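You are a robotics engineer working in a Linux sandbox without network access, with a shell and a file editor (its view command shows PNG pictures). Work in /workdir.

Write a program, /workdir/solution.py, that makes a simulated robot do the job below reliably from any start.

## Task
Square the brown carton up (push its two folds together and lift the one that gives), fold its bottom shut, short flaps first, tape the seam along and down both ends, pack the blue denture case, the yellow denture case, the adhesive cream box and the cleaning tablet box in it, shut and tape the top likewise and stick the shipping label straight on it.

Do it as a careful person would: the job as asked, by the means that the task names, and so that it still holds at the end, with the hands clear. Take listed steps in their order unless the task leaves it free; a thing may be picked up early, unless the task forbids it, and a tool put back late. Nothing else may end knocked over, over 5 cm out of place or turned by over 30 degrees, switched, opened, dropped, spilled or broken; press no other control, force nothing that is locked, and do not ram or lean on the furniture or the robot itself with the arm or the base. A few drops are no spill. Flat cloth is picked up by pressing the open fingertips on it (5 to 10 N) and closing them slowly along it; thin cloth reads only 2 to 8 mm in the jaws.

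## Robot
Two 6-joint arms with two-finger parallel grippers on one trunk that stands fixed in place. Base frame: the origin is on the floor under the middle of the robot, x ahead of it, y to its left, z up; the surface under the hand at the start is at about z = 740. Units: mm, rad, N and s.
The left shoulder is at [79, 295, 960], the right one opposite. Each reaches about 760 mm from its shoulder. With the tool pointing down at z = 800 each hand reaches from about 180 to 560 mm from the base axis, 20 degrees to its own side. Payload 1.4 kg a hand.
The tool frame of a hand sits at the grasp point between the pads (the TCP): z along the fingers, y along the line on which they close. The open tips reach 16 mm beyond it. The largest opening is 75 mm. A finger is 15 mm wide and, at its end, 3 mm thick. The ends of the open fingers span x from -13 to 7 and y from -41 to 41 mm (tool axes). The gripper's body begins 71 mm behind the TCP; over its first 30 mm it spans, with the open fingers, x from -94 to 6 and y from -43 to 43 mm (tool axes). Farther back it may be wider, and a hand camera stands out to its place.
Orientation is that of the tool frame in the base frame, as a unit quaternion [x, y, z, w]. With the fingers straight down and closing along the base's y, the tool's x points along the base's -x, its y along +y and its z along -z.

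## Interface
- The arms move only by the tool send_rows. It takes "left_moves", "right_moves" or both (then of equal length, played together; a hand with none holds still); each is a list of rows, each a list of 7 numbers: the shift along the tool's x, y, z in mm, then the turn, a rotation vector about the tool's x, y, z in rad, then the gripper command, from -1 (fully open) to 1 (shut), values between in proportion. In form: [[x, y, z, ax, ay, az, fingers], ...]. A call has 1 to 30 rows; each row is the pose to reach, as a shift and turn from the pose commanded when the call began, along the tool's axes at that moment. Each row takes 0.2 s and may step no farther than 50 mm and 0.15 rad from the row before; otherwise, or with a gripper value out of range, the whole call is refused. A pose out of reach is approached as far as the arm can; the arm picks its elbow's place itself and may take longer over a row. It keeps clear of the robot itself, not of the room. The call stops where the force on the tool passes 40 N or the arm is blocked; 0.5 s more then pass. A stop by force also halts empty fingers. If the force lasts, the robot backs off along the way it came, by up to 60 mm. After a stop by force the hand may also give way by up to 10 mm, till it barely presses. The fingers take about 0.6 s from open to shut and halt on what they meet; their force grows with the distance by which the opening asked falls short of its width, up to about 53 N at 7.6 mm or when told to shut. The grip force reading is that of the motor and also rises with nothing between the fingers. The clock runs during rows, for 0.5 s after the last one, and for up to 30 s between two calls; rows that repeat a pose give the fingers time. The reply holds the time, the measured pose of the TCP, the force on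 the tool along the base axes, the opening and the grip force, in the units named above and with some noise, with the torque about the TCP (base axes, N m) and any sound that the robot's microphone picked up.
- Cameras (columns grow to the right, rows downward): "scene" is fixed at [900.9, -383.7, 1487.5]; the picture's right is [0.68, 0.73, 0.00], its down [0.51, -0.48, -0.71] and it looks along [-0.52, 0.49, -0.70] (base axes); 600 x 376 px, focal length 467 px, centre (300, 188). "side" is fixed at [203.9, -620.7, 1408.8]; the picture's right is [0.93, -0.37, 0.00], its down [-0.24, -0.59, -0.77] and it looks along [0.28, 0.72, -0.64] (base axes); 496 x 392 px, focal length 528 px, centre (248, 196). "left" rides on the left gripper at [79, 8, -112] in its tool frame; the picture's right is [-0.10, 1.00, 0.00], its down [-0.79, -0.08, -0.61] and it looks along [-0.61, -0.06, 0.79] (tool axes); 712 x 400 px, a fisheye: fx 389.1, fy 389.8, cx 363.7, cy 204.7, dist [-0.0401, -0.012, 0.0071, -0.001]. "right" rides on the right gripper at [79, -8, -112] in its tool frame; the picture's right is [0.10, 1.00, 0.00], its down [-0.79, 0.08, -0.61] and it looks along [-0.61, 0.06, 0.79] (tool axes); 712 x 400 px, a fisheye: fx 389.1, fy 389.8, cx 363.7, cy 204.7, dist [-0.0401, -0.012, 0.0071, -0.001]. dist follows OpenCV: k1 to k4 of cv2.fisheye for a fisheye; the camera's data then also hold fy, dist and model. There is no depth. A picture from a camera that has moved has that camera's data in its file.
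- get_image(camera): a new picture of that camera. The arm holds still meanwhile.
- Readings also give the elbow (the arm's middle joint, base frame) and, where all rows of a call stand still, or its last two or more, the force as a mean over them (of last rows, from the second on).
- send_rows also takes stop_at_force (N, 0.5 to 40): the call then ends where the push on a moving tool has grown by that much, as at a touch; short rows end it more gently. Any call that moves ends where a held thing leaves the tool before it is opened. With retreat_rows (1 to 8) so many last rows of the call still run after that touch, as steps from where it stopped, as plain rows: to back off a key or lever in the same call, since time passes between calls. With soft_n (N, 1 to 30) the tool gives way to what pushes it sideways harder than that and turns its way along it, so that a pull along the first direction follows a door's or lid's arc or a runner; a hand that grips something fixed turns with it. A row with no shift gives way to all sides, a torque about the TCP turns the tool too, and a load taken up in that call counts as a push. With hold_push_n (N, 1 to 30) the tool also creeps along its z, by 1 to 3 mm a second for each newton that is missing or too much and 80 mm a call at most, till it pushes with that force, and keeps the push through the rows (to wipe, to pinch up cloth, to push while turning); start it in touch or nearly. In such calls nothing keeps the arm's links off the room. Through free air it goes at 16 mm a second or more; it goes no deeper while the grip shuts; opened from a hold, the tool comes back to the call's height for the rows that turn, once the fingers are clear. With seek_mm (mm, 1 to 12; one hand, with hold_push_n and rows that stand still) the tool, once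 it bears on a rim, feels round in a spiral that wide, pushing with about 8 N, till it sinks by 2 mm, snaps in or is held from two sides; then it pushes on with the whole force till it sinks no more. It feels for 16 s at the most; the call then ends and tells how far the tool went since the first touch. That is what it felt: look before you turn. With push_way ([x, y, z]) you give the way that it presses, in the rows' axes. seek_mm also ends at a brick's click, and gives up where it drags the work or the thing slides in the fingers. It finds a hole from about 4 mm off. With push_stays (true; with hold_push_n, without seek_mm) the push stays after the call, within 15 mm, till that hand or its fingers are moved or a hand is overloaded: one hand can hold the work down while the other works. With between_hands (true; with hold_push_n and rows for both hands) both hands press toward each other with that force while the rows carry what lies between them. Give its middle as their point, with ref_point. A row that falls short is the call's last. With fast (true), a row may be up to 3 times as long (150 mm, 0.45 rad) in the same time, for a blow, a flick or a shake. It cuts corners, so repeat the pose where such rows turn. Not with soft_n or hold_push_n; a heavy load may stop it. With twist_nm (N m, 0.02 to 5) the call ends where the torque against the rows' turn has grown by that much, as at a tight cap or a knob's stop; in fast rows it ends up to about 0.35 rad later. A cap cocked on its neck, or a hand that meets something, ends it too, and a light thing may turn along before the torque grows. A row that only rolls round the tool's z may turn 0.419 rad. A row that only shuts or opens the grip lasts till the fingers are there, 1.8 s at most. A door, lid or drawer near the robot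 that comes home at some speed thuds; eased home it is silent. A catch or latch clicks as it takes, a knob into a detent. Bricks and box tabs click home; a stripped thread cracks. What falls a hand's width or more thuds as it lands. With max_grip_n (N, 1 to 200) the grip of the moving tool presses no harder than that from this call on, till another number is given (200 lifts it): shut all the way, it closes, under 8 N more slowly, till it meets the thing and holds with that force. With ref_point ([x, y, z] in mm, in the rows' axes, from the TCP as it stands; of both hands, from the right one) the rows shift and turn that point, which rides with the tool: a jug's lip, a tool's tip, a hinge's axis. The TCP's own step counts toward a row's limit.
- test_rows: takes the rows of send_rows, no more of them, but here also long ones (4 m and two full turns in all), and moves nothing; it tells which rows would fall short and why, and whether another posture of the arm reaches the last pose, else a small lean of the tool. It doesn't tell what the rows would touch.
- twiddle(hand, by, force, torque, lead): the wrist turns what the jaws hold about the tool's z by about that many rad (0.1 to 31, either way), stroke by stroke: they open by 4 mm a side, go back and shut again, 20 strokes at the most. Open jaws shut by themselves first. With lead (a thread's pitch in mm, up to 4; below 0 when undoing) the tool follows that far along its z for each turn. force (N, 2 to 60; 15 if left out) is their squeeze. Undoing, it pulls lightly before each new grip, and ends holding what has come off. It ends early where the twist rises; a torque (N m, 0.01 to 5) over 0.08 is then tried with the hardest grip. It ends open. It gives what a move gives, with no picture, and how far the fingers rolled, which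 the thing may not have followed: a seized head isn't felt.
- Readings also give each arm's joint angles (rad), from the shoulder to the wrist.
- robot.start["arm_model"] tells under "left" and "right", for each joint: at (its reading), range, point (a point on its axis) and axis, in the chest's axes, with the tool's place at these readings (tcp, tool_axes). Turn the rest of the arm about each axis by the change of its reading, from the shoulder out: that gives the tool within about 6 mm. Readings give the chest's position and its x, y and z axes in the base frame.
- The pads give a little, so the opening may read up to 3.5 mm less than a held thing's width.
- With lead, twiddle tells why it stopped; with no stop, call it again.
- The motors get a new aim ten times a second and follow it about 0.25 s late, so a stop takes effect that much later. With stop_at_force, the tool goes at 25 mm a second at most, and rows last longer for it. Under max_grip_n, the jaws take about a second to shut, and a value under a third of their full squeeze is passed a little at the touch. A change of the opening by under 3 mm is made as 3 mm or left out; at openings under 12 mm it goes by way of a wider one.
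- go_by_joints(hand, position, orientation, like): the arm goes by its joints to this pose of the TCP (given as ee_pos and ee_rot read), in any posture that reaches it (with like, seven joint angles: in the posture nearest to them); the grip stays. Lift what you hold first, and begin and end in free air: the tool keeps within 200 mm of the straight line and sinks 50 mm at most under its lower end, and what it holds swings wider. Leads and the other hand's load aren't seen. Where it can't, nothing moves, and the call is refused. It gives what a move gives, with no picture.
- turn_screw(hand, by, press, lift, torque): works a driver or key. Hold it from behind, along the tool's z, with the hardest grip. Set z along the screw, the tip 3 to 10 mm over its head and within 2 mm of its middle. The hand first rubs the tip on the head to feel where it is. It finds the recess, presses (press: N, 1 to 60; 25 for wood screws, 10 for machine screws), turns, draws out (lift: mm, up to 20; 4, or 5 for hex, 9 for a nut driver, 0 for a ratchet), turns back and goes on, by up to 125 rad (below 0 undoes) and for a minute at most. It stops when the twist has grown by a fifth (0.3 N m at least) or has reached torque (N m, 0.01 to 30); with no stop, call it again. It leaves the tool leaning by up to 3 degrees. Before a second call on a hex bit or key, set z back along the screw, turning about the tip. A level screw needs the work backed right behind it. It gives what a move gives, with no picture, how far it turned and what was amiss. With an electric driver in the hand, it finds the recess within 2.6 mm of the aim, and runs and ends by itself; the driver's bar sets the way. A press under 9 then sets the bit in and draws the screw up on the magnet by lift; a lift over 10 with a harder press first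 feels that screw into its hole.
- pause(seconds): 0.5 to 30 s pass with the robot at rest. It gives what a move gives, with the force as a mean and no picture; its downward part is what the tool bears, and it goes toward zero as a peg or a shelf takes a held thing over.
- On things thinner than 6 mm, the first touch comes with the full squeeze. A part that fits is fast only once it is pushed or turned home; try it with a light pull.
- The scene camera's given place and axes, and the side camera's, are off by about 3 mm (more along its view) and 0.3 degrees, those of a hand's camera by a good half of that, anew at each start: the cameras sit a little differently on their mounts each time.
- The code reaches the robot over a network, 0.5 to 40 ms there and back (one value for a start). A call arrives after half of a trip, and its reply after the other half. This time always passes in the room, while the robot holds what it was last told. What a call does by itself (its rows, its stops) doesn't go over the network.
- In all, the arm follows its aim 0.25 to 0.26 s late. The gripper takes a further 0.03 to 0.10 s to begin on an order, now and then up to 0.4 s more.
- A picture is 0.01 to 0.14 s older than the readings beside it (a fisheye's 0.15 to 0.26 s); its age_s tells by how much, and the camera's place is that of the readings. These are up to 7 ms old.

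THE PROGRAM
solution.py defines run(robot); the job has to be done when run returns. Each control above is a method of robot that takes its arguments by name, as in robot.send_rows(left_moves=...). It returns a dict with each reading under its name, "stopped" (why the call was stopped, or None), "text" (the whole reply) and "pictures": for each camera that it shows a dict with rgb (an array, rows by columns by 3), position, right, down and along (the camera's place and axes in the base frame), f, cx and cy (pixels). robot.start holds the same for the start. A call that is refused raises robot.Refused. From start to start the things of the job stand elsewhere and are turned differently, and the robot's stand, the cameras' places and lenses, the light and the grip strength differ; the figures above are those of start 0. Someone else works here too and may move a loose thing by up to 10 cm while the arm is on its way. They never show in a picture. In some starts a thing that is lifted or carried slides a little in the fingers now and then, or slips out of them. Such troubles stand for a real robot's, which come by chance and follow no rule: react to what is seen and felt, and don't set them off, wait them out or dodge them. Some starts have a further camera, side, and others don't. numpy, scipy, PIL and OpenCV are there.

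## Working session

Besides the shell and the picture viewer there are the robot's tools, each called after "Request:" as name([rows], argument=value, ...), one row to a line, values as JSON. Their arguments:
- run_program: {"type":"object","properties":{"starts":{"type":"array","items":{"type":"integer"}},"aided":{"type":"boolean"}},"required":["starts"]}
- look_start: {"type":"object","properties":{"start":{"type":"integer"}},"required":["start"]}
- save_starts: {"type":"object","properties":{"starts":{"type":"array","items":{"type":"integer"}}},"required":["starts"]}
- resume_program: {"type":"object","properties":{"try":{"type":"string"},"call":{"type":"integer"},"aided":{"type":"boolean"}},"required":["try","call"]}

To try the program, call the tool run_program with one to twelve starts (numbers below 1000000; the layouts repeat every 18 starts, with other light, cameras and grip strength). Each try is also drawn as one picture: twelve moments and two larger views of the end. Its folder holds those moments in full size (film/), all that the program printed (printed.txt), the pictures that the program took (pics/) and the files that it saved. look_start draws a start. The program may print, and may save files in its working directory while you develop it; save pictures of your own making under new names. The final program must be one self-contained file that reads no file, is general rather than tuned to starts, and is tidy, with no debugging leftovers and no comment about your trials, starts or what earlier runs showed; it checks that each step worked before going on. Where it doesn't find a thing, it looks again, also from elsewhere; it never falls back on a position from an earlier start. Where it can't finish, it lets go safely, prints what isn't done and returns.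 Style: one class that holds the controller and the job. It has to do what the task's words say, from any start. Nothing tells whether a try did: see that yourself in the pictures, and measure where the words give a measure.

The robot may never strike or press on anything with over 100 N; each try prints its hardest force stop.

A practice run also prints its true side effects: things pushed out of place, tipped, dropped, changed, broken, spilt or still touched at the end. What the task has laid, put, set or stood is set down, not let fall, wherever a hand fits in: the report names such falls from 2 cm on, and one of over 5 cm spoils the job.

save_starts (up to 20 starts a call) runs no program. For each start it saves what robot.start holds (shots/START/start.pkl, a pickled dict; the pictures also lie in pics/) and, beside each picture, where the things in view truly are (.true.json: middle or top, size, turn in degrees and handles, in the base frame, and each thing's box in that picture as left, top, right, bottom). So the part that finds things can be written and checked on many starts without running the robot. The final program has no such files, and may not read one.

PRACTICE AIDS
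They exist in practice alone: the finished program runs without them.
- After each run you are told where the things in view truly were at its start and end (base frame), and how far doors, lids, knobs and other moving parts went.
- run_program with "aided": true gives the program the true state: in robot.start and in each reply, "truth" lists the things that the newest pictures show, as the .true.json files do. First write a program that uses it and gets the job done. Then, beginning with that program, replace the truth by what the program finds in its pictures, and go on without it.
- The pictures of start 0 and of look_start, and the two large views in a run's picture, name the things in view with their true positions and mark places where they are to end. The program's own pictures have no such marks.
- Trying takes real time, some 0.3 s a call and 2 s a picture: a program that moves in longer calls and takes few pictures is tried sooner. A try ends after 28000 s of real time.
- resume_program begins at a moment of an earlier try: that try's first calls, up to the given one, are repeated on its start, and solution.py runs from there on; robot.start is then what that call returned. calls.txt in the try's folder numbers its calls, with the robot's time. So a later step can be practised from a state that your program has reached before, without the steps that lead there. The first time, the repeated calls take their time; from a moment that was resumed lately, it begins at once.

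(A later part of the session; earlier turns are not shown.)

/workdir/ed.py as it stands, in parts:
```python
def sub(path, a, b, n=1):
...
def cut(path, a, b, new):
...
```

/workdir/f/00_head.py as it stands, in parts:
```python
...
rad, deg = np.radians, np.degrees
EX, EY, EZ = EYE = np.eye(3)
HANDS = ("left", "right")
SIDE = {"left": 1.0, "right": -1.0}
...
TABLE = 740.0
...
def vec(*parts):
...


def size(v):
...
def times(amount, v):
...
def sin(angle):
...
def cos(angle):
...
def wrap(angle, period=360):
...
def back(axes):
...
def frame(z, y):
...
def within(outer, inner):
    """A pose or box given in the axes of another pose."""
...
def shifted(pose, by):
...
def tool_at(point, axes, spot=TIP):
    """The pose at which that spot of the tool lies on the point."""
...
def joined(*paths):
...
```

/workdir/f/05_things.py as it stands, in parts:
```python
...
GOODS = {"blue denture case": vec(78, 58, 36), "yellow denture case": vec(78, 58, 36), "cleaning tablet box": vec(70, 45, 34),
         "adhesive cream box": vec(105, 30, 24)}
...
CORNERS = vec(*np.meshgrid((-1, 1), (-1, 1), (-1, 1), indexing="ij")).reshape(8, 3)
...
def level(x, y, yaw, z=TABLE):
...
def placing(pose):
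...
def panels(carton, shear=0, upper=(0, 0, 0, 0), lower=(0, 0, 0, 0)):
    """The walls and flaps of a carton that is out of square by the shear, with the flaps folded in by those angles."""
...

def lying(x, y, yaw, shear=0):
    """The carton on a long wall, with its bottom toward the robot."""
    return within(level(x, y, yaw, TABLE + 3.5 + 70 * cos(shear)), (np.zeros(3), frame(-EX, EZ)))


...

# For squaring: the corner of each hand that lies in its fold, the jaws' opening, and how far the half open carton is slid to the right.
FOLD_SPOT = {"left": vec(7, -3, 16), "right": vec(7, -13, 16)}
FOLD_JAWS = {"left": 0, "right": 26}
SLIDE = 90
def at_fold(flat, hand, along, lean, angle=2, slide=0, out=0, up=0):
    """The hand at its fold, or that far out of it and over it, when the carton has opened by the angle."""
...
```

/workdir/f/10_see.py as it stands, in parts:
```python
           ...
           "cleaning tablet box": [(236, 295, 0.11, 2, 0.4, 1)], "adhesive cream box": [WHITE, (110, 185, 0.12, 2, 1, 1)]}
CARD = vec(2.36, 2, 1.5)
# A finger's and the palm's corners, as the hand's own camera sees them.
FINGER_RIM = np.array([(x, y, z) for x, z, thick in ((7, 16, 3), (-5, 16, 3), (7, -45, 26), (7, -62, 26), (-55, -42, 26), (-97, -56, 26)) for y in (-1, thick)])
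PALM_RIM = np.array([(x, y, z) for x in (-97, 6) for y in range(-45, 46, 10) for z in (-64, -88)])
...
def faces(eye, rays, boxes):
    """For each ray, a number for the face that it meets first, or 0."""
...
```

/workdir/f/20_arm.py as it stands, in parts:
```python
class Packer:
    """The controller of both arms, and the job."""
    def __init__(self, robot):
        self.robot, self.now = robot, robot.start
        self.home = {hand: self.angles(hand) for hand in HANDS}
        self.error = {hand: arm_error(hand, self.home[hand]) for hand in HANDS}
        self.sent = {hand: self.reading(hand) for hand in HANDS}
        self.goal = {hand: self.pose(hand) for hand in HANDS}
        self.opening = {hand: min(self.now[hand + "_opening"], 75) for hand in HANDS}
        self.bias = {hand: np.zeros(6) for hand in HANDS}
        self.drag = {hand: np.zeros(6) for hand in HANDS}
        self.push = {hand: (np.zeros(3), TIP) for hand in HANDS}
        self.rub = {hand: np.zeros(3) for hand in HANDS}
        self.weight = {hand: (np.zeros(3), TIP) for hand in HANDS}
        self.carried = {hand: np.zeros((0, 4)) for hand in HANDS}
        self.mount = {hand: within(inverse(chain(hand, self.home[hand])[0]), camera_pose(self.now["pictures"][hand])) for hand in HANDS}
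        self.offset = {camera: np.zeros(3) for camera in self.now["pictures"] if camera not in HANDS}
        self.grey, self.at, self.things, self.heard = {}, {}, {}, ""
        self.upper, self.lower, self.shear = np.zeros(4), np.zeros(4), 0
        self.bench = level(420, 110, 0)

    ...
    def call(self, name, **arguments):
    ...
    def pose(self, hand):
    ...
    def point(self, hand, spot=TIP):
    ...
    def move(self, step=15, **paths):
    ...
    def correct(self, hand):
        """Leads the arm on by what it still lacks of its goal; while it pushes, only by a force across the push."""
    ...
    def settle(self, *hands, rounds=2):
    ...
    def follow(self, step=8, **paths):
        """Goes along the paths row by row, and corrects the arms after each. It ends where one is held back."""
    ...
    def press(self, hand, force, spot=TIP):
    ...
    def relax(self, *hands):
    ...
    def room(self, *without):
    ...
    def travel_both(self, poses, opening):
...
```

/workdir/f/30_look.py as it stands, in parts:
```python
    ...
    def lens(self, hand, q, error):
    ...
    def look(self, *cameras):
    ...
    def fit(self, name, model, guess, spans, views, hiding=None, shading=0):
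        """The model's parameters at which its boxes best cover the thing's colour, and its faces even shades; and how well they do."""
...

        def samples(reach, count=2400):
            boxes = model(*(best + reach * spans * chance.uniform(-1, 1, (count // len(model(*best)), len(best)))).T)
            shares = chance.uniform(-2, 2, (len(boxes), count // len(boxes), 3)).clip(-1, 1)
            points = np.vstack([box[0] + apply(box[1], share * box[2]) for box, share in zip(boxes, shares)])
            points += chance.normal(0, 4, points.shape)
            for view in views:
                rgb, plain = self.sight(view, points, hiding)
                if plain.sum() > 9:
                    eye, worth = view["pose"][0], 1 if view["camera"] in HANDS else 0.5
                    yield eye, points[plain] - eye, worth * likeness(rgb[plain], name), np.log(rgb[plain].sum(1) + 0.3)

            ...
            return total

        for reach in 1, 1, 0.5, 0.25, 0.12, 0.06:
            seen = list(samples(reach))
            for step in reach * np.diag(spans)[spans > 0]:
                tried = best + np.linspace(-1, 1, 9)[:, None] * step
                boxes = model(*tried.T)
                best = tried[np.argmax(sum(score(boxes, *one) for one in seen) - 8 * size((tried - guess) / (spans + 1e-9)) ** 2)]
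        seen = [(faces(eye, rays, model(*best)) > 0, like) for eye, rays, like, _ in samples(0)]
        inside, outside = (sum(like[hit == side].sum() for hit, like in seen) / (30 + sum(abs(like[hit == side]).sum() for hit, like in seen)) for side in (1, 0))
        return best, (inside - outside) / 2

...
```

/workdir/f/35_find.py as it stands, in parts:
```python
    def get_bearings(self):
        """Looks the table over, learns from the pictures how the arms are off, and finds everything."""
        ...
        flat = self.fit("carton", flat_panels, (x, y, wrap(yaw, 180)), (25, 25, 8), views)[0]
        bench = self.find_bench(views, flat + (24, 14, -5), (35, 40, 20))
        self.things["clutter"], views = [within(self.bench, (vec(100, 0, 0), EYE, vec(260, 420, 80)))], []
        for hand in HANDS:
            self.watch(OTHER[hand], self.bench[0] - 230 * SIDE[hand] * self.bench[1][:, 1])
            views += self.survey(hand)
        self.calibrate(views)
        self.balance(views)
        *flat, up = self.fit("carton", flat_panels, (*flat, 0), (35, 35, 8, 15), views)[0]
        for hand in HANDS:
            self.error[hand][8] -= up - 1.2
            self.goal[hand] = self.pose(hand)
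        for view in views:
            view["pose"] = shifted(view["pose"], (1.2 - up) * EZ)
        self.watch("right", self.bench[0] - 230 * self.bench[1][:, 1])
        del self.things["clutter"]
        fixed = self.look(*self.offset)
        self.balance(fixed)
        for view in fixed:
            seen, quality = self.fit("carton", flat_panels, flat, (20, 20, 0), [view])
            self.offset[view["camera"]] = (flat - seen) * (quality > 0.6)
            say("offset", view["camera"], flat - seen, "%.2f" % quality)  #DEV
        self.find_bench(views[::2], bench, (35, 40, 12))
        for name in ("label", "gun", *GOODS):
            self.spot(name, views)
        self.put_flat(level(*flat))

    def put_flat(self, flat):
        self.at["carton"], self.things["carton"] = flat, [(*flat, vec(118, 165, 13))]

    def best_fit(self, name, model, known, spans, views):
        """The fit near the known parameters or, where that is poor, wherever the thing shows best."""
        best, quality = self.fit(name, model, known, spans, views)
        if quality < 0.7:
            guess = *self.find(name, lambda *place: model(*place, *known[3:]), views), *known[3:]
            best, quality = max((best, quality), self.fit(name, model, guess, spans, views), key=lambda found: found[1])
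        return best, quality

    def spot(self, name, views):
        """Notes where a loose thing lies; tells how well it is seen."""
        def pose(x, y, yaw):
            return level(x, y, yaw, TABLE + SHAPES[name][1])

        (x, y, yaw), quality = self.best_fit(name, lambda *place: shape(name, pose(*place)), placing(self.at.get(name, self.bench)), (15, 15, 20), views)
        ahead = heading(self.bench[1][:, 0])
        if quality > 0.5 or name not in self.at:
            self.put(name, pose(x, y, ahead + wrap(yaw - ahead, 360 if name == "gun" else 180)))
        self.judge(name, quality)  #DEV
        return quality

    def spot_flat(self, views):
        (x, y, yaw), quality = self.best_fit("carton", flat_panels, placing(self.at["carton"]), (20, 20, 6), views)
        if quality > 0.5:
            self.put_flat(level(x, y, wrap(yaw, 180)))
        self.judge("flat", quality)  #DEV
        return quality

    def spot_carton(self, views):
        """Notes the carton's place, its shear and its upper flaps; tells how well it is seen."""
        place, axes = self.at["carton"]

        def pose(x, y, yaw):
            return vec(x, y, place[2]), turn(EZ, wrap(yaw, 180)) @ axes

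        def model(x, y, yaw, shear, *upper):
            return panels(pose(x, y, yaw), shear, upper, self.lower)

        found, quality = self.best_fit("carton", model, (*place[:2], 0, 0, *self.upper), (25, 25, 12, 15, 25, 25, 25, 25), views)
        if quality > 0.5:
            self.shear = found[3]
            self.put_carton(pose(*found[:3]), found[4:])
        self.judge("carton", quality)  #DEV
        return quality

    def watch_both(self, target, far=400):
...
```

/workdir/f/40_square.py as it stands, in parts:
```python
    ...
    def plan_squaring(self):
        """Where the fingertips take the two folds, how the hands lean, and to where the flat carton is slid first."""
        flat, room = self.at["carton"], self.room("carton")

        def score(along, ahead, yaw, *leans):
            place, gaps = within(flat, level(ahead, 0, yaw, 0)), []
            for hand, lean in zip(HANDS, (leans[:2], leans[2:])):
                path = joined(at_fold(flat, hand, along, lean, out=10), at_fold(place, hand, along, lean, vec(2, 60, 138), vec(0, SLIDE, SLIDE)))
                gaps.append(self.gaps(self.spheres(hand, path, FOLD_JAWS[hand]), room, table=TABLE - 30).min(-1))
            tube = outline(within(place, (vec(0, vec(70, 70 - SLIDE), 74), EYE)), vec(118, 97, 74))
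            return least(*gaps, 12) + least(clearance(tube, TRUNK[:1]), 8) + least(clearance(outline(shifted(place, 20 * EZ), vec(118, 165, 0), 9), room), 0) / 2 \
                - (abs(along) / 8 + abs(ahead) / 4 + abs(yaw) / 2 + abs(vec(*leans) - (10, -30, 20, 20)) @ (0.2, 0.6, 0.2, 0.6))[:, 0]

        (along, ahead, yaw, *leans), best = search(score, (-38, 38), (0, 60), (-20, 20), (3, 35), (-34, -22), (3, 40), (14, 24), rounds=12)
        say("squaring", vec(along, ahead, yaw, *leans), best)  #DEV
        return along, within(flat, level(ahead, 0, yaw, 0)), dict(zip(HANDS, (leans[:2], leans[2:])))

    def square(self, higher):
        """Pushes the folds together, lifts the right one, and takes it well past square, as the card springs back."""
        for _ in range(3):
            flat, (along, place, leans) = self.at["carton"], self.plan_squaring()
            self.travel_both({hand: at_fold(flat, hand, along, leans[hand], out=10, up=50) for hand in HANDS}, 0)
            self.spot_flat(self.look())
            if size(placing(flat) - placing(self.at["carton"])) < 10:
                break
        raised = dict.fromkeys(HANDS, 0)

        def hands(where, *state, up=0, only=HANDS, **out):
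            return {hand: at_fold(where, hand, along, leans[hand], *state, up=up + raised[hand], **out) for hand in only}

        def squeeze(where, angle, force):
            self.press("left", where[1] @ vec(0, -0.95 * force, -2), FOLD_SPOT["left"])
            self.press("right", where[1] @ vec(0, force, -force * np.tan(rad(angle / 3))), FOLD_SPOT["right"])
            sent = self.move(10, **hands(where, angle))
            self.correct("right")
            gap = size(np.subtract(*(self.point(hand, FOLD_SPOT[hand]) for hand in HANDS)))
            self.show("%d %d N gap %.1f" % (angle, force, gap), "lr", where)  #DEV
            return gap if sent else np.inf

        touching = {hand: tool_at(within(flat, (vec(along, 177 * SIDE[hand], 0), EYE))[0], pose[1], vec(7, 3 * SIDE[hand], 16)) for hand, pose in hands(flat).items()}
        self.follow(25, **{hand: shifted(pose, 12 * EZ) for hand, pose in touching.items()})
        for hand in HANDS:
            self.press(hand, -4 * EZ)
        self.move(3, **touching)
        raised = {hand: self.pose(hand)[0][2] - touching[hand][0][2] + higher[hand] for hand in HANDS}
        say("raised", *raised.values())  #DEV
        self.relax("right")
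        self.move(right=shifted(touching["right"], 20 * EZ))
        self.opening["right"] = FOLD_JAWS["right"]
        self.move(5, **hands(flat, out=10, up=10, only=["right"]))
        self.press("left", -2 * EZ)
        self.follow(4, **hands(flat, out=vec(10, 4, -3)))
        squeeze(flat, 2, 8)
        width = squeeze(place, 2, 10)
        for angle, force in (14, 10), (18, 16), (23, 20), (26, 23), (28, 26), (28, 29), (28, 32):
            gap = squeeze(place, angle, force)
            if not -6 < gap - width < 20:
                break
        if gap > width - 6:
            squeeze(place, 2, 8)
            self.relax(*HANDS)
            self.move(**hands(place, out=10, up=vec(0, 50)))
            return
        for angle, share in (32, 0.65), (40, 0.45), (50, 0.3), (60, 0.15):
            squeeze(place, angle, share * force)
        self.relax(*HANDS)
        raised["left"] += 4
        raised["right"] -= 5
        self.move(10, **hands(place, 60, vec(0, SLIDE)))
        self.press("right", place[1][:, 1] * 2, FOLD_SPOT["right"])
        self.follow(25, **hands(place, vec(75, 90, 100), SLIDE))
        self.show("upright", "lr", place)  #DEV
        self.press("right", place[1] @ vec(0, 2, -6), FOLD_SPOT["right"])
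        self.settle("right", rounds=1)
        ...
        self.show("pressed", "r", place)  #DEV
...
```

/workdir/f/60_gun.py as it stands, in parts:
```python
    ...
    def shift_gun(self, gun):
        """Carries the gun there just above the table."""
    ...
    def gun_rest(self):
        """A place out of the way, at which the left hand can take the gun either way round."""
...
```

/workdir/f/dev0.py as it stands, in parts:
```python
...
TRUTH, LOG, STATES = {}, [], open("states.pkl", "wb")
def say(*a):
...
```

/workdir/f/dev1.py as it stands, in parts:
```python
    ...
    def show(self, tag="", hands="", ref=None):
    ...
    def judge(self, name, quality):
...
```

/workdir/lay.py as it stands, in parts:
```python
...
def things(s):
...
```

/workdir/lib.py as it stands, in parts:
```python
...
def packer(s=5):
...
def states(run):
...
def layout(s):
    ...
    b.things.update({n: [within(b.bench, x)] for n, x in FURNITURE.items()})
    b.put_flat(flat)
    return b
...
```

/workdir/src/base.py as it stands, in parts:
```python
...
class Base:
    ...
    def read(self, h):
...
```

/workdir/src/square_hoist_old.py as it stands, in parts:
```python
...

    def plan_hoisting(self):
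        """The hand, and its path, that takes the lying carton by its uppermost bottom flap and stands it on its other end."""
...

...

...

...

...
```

View /workdir/v/a.png

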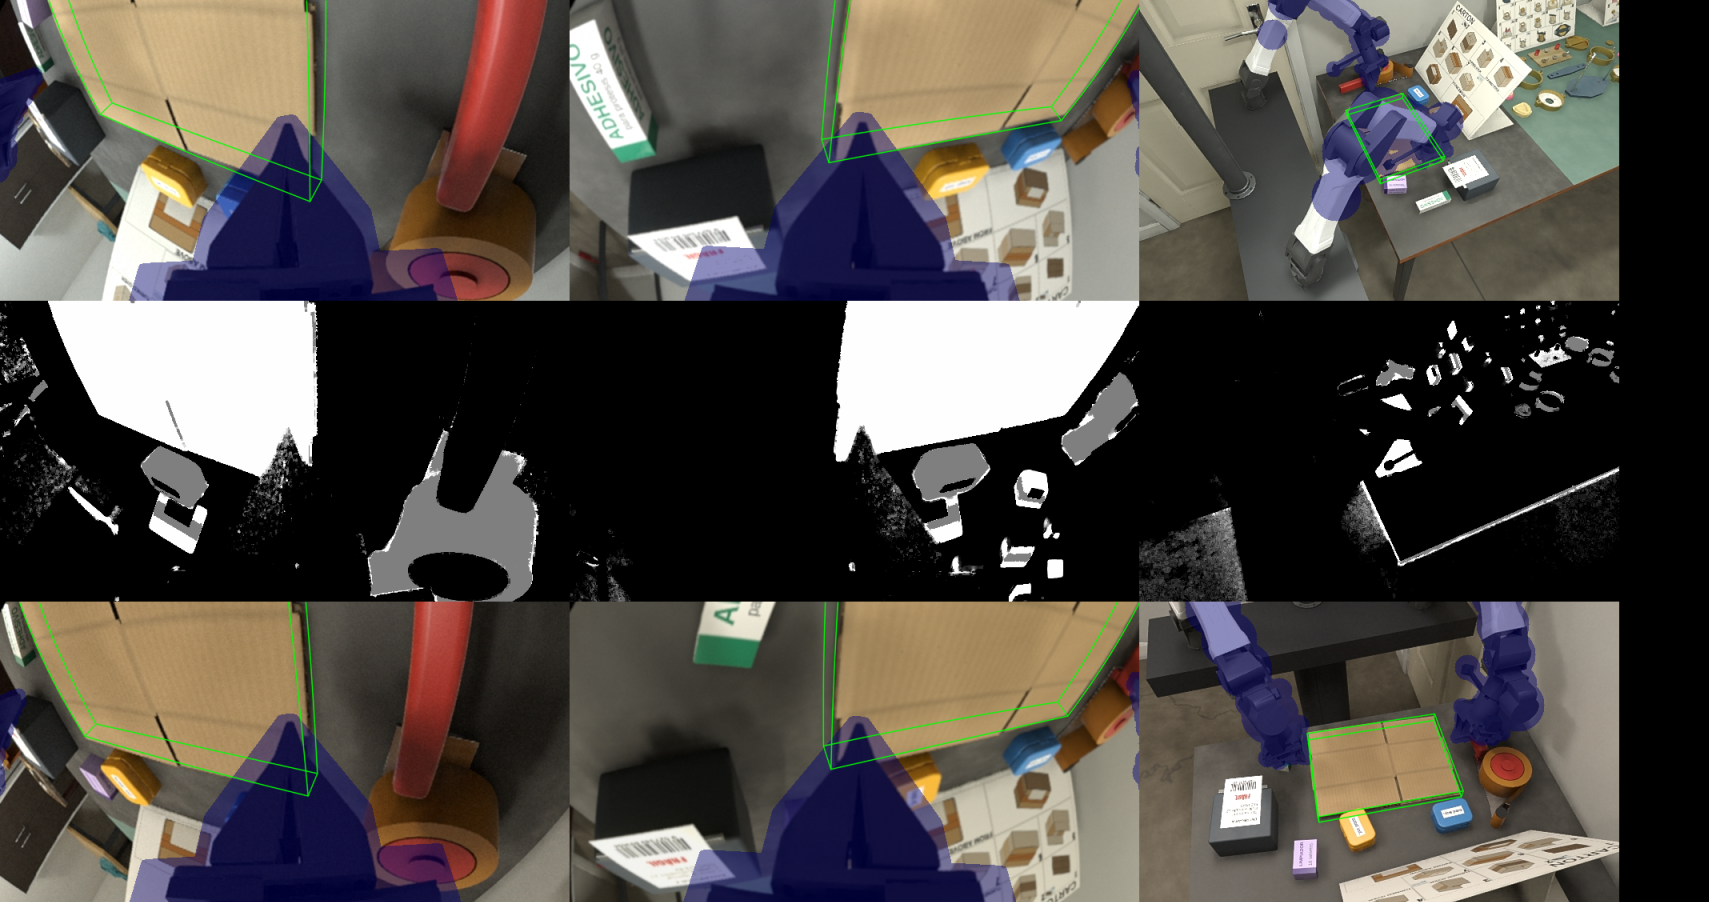

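```bash
cd /workdir && python3 - <<'EOF'
from ed import *
cut('f/05_things.py', 'def lying(', '# For squaring', '''def lying(flat, angle):
    """The carton on a long wall, with its bottom toward the robot, opened by the angle from where it lay flat."""
    return within(flat, (vec(0, 70 - 70 * cos(angle), 3.5 + 70 * sin(angle)), frame(-EX, EZ)))


def flat_panels(x, y, yaw, angle=2, up=0):
    return panels(lying(level(x, y, yaw, TABLE + up), angle), angle - 90)


''')
sub('f/30_look.py', '''        def samples(reach, count=2400):''', '''        def samples(reach, blur=4, count=2400):''')
sub('f/30_look.py', 'chance.normal(0, 4, points.shape)', 'chance.normal(0, blur, points.shape)')
cut('f/30_look.py', '        seen = [(faces(eye, rays, model(*best))', '        inside, outside', '''        boxes = [shifted(box, 2 * CORNERS) for box in model(*best)]
        seen = [((faces(eye, rays, boxes) > 0).mean(0), like) for eye, rays, like, _ in samples(0, 9)]
''')
sub('f/35_find.py', '''*flat, up = self.fit("carton", flat_panels, (*flat, 0), (35, 35, 8, 15), views)[0]''', '''*flat, _, up = self.fit("carton", flat_panels, (*flat, 2, 0), (35, 35, 8, 0, 15), views)[0]''')
sub('f/35_find.py', 'self.put_flat(level(*flat))', 'self.put_flat(level(*flat), 2)')
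cut('f/35_find.py', '    def put_flat', '    def best_fit', '''    def put_flat(self, flat, angle):
        self.flat, self.shear, self.at["carton"] = flat, angle - 90, lying(flat, angle)
        self.things["carton"] = [(*self.at["carton"], vec(97 + 70 * abs(cos(angle)), 6 + 70 * sin(angle), 118))]

''')
cut('f/35_find.py', '    def spot_flat', '    def spot_carton', '''    def spot_flat(self, views):
        """Notes where the carton lies and how far it has opened; tells how well it is seen."""
        (x, y, yaw, angle), quality = self.best_fit("carton", flat_panels, (*placing(self.flat), 90 + self.shear), (30, 30, 8, 40), views)
        if quality > SEEN:
            self.put_flat(level(x, y, wrap(yaw, 180)), angle if angle > 6 else 2)
        self.judge("carton", quality)  #DEV
        return quality

''')
sub('f/35_find.py', 'quality > 0.5', 'quality > SEEN', 0)
sub('f/35_find.py', 'quality > 0.6', 'quality > SEEN', 0)
sub('f/35_find.py', 'quality < 0.7', 'quality < WELL_SEEN', 0)
sub('f/35_find.py', '(15, 15, 20), views)', '(15, 15, 60 if name in GOODS else 20), views)')
sub('f/10_see.py', 'CARD = vec(2.36, 2, 1.5)\n', 'CARD = vec(2.36, 2, 1.5)\nSEEN, WELL_SEEN = 0.7, 0.85\n')
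sub('lib.py', 'b.put_flat(flat)', 'b.put_flat(flat, 2)')
sub('f/20_arm.py', 'self.bench = level(420, 110, 0)', 'self.bench = self.flat = level(420, 110, 0)')
old = open('src/square_hoist_old.py').read()
hoist = old[old.index('    def plan_hoisting'):]
cut('f/40_square.py', '    def square(', None, '''    def square(self, higher):
        """Pushes the folds together, lifts the right one, and takes it well past square, as the card springs back."""
        for _ in range(3):
            flat, (along, place, leans) = self.flat, self.plan_squaring()
            self.travel_both({hand: at_fold(flat, hand, along, leans[hand], out=20, up=50) for hand in HANDS}, 0)
            views = self.look()
            self.spot_flat(views)
            if size(placing(flat) - placing(self.flat)) < 15:
                break
        first, raised = 90 + self.shear, {}
        flats = {hand: level(*self.fit("carton", flat_panels, (*placing(flat), first), (12, 12, 0, 0), [view])[0][:3]) for hand, view in zip(HANDS, views)}
        say("own", *((flats[hand][0] - flat[0])[:2] for hand in HANDS))  #DEV

        def hands(*state, up=0, only=HANDS, **out):
            return {hand: at_fold(flats[hand], hand, along, leans[hand], *state, up=up + raised.get(hand, 0), **out) for hand in only}

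        def squeeze(angle, force):
            self.press("left", place[1] @ vec(0, -0.95 * force, -1), FOLD_SPOT["left"])
            self.press("right", place[1] @ vec(0, force, -force * np.tan(rad(angle / 3))), FOLD_SPOT["right"])
            sent = self.move(10, **hands(angle))
            gap = size(np.subtract(*(self.point(hand, FOLD_SPOT[hand]) for hand in HANDS)))
            self.show("%d %d N gap %.1f" % (angle, force, gap), "lr", place)  #DEV
            return gap if sent else 0

        touching = {hand: tool_at(within(flats[hand], (vec(along, 180 * SIDE[hand], 0), EYE))[0], pose[1], vec(7, 3 * SIDE[hand], 16)) for hand, pose in hands().items()}
        self.follow(25, **{hand: shifted(pose, times(vec(25, 18), EZ)) for hand, pose in touching.items()})
        self.move(4, **touching)
        for hand in HANDS:
            self.press(hand, -4 * EZ)
        self.move(**touching)
        raised.update({hand: self.pose(hand)[0][2] - touching[hand][0][2] + higher[hand] for hand in HANDS})
        say("raised", *raised.values(), *(self.pose(hand)[0] - touching[hand][0] for hand in HANDS))  #DEV
        raised["right"] -= 5 * (first > 2)
        self.relax("right")
        self.move(right=joined(shifted(touching["right"], 20 * EZ), hands(first, out=25, up=12)["right"]))
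        self.opening["right"] = FOLD_JAWS["right"]
        self.press("left", -EZ)
        self.follow(6, **hands(first, out=vec(12, 8, 4, 0, -3)))
        squeeze(first, min(8, 1 / sin(first)))
        flats.update(left=place, right=place)
        force = 17
        if first < 20:
            width = squeeze(first, 10)
            for angle, force in (14, 10), (18, 15), (21, 17), (24, 20), (26, 23), (28, 26), (28, 29):
                if squeeze(angle, force) < width - 0.5 - force / 4:
                    break
                self.correct("right")
        self.rub["right"] = np.zeros(3)
        for angle, share in (25, 0.9), (32, 0.68), (40, 0.5), (50, 0.35), (60, 0.2):
            if angle > first + 10 and not 260 < squeeze(angle, share * max(force, 17)) < 335 - angle / 2.5:
                self.relax(*HANDS)
                self.move(**hands(angle, out=vec(10, 30), up=vec(10, 50)))
                return
        self.relax("left")
        raised["left"] += 10
        raised["right"] -= 5 * (first == 2)
        self.press("right", 2 * place[1][:, 1], FOLD_SPOT["right"])
        self.follow(20, **hands(max(first, 60), vec(0, 0, SLIDE), out=vec(4, 0, 0)))
        self.show("slid", "lr", place)  #DEV
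        self.follow(25, **hands(vec(75, 90, 100), SLIDE))
        self.show("upright", "lr", place)  #DEV
        self.press("right", place[1] @ vec(0, 2, -6), FOLD_SPOT["right"])
        self.settle("right", rounds=1)
        self.move(**hands(100, SLIDE, out=vec(20, 70), up=vec(50, 200), only=["left"]))
        self.press("right", place[1] @ vec(0, 2, -4), FOLD_SPOT["right"])
        self.move(10, **hands(vec(110, 120, 130, 138), SLIDE, up=3, only=["right"]))
        self.call("pause", seconds=12)
        self.show("over", "r", place)  #DEV
        self.relax("right")
        self.move(10, **hands(vec(135, 120, 105, 90, 85), SLIDE, up=vec(10, 10, 10, 10, 60), only=["right"]))
        self.put_flat(within(place, (-SLIDE * EY, EYE)), 90)

''' + hoist)
sub('f/40_square.py', '''        flat, room = self.at["carton"], self.room("carton")

        def score(along, ahead''', '''        flat, room = self.flat, self.room("carton")

        def score(along, ahead''')
sub('f/40_square.py', 'at_fold(flat, hand, along, lean, out=10)', 'at_fold(flat, hand, along, lean, out=12)')
EOF
cat > x1.py <<'EOF'


def run(robot):
    b = Packer(robot)
    b.get_bearings()
    say("CALL", b.calls, b.now["time"])
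    for higher in (0, 0), (0, -2), (1.5, 1.5):
        b.square(dict(zip(HANDS, higher)))
        b.watch_both(b.at["carton"][0])
        b.spot_flat(b.look())
        if b.shear > -7:
            break
    else:
        return
    say("CALL", b.calls, b.now["time"])
    b.gun_home = b.at["gun"]
    b.shift_gun(b.gun_rest())
    b.spot("gun", b.look("left", *b.offset))
    say("CALL", b.calls, b.now["time"])
    b.hoist()
    b.watch_both(b.at["carton"][0])
    b.spot_carton(b.look())
    say("CALL", b.calls, b.now["time"])
EOF
./m.sh x0.py; cat > t_x.py <<'EOF'
from lib import *
for s in (18, 19, 20, 21, 22, 24, 33):
    A = views('084_start%d' % s); St = states('084_start%d' % s); b = packer(); vars(b).update(St[99]); print('--', s)
    b.put_flat(b.at['carton'], 2)
    def group(a, z):
        V = [v for v in A if a < v['call'] < z]
        for v in V: TRUTH.update(v['T'])
        return V
    V = group(2, 86)
    for v in V: v['pose'] = b.lens(v['camera'], v['angles'], b.error[v['camera']])
    for n in ("label", "gun", *GOODS):
        del b.at[n]; b.spot(n, V)
    b.spot_flat(group(92, 100))
    b.put_flat(within(b.flat, (-SLIDE * EY, EYE)), 90)
    b.spot_flat(group(129, 140))
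EOF
python3 t_x.py | sed -E 's/  +/ /g; s/seen 99//; s/flaps.*//; s/\[[0-9. ]*\] -[0-9]* err//' | tr '\n' ' ' | sed 's/-- /\n/g'
```

```text
18   label q92 [ 4.1 -7.9 -0.8]   gun q95 [3.9 2.1 1.5]   blue d q85 [ 2.1 -1.4 0.4]   yellow q83 [ 1.6 -3. -1.3]   cleani q83 [ 0.6 -5.2 -0.3]   adhesi q97 [ 2.2 -5.2 -1.2]   carton q87  [ 3. -6. -0.] [-0. -0. 0.] shear -88.0 +0    carton q82  [ 1. -15. -0.] [-5. -0. -4.] shear 2.2 -2  
19   label q97 [-1.8 -3.1 -0.2]   gun q98 [ 1.9 -5.4 -0. ]   blue d q87 [-0. -5.1 -3. ]   yellow q84 [ 0. -5.2 1.6]   cleani q99 [-1.8 -4.8 0.5]   adhesi q98 [ 0.2 -3.8 -0. ]   carton q95  [ 2. 0. -0.] [-0. 0. -0.] shear -88.0 +0    carton q58  [ 6. 14. 48.] [-2. -2. -3.] shear -70.6 +71  
20   label q95 [ 0.7 -0.2 0.5]   gun q98 [ 1.3 1.7 -0.1]   blue d q85 [-0.6 0.4 0.1]   yellow q78 [0. 0.2 0.9]   cleani q71 [-0. 0.6 -0.1]   adhesi q99 [ 0.8 -0.5 1.2]   carton q93  [-4. 4. -0.] [-0. 0. 0.] shear -88.0 +0    carton q91  [-1. -5. -0.] [-4. 1. -3.] shear 2.1 +0  
21   label q96 [ 1.8 -3. -0.4]   gun q98 [ 1.5 -0.5 0.6]   blue d q87 [ 0.2 -2.4 -1.2]   yellow q83 [ 1.4 -1.6 -1.6]   cleani q96 [ 1.6 -3.4 -0.2]   adhesi q99 [ 0.4 -2.8 -0.3]   carton q94  [-2. 2. -0.] [-0. -0. -0.] shear -88.0 +0    carton q61  [-6. 14. 54.] [-2. -5. -2.] shear -73.3 +73  
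22   label q96 [ 2.4 -4.8 0.6]   gun q98 [1.1 0.1 0.6]   blue d q88 [-0.3 -0.8 1.7]   yellow q80 [-1.1 -1.5 -0.1]   cleani q98 [ 0.7 -2.4 0.8]   adhesi q99 [-0.1 -2. 0.2]   carton q88  [-7. -5. -0.] [-0. 0. 1.] shear -88.0 +0    carton q88  [ -4. -12. -0.] [-5. 0. -4.] shear 2.1 -2  
24   label q95 [ 1.4 -1.1 0.3]   gun q98 [2.9 1.5 0.1]   blue d q87 [ 1.6 -0.7 -3.6]   yellow q80 [ 0.2 -0.4 0.1]   cleani q78 [-0.8 -0.3 -0.3]   adhesi q99 [-0.9 -0.1 -0.5]   carton q92  [-2. 5. -0.] [-0. 0. -1.] shear -88.0 +0    carton q76  [ -5. -15. 6.] [-0. 0. -2.] shear -88.0 +5  
33   label q95 [ 1.1 -1.5 -0.3]   gun q98 [1. 2.2 0.9]   blue d q83 [ 0.2 0.4 -0.6]   yellow q70 [0.2 0.5 1.3]   cleani q68 [ 0.8 -1.1 1.2]   adhesi q99 [ 0.4 -1. 0.4]   carton q94  [-2. 4. -0.] [-0. 0. 0.] shear -88.0 +0    carton q86  [ 0. -4. -0.] [-4. -2. -4.] shear 2.1 -1  
```

```bash
cd /workdir; ls; wc -l f/*
```

```text
__pycache__
b.sh
bench.pkl
cal.pkl
d.sh
dbg.txt
dev.py
e.sh
e1.py
e10.py
e11.py
e12.py
e13.py
e14.py
e15.py
e2.py
e3.py
e4.py
e5.py
e6.py
e7.py
e8.py
e9.py
ed.py
f
f1.py
f2.py
fake.py
g.sh
kin.py
lay.py
lib.py
m.sh
mont.py
mv.py
okbad.pkl
p.sh
pics
plot.py
runs
shots
solution.py
src
start0
states.pkl
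t_arm.py
t_ba.py
t_ba2.py
t_ba3.py
t_ba4.py
t_ba5.py
t_ba6.py
t_ba7.py
t_ba8.py
t_ba9.py
t_bench.py
t_body.py
t_body2.py
t_body3.py
t_cal.py
t_cal2.py
t_cam.py
t_col.py
t_dry.py
t_first.py
t_fix.py
t_fr.py
t_fr2.py
t_grip.py
t_gun.py
t_hold.py
t_ik.py
t_kp.py
t_loc.py
t_pack.py
t_pnp.py
t_reach.py
t_rect.py
t_rip.py
t_st.py
t_tape.py
t_tape2.py
t_turn.py
t_x.py
v
x0.py
x1.py
x2.py
x3.py
x4.py
x4h.py
x5.py
x6.py
x7.py
x8.py
z.py
  250 f/00_head.py
  168 f/05_things.py
  125 f/10_see.py
  257 f/20_arm.py
  165 f/30_look.py
   85 f/35_find.py
  137 f/40_square.py
  147 f/50_close.py
   56 f/55_turn.py
  109 f/60_gun.py
   95 f/70_pack.py
   68 f/80_label.py
   30 f/dev0.py
  108 f/dev1.py
 1800 total
```

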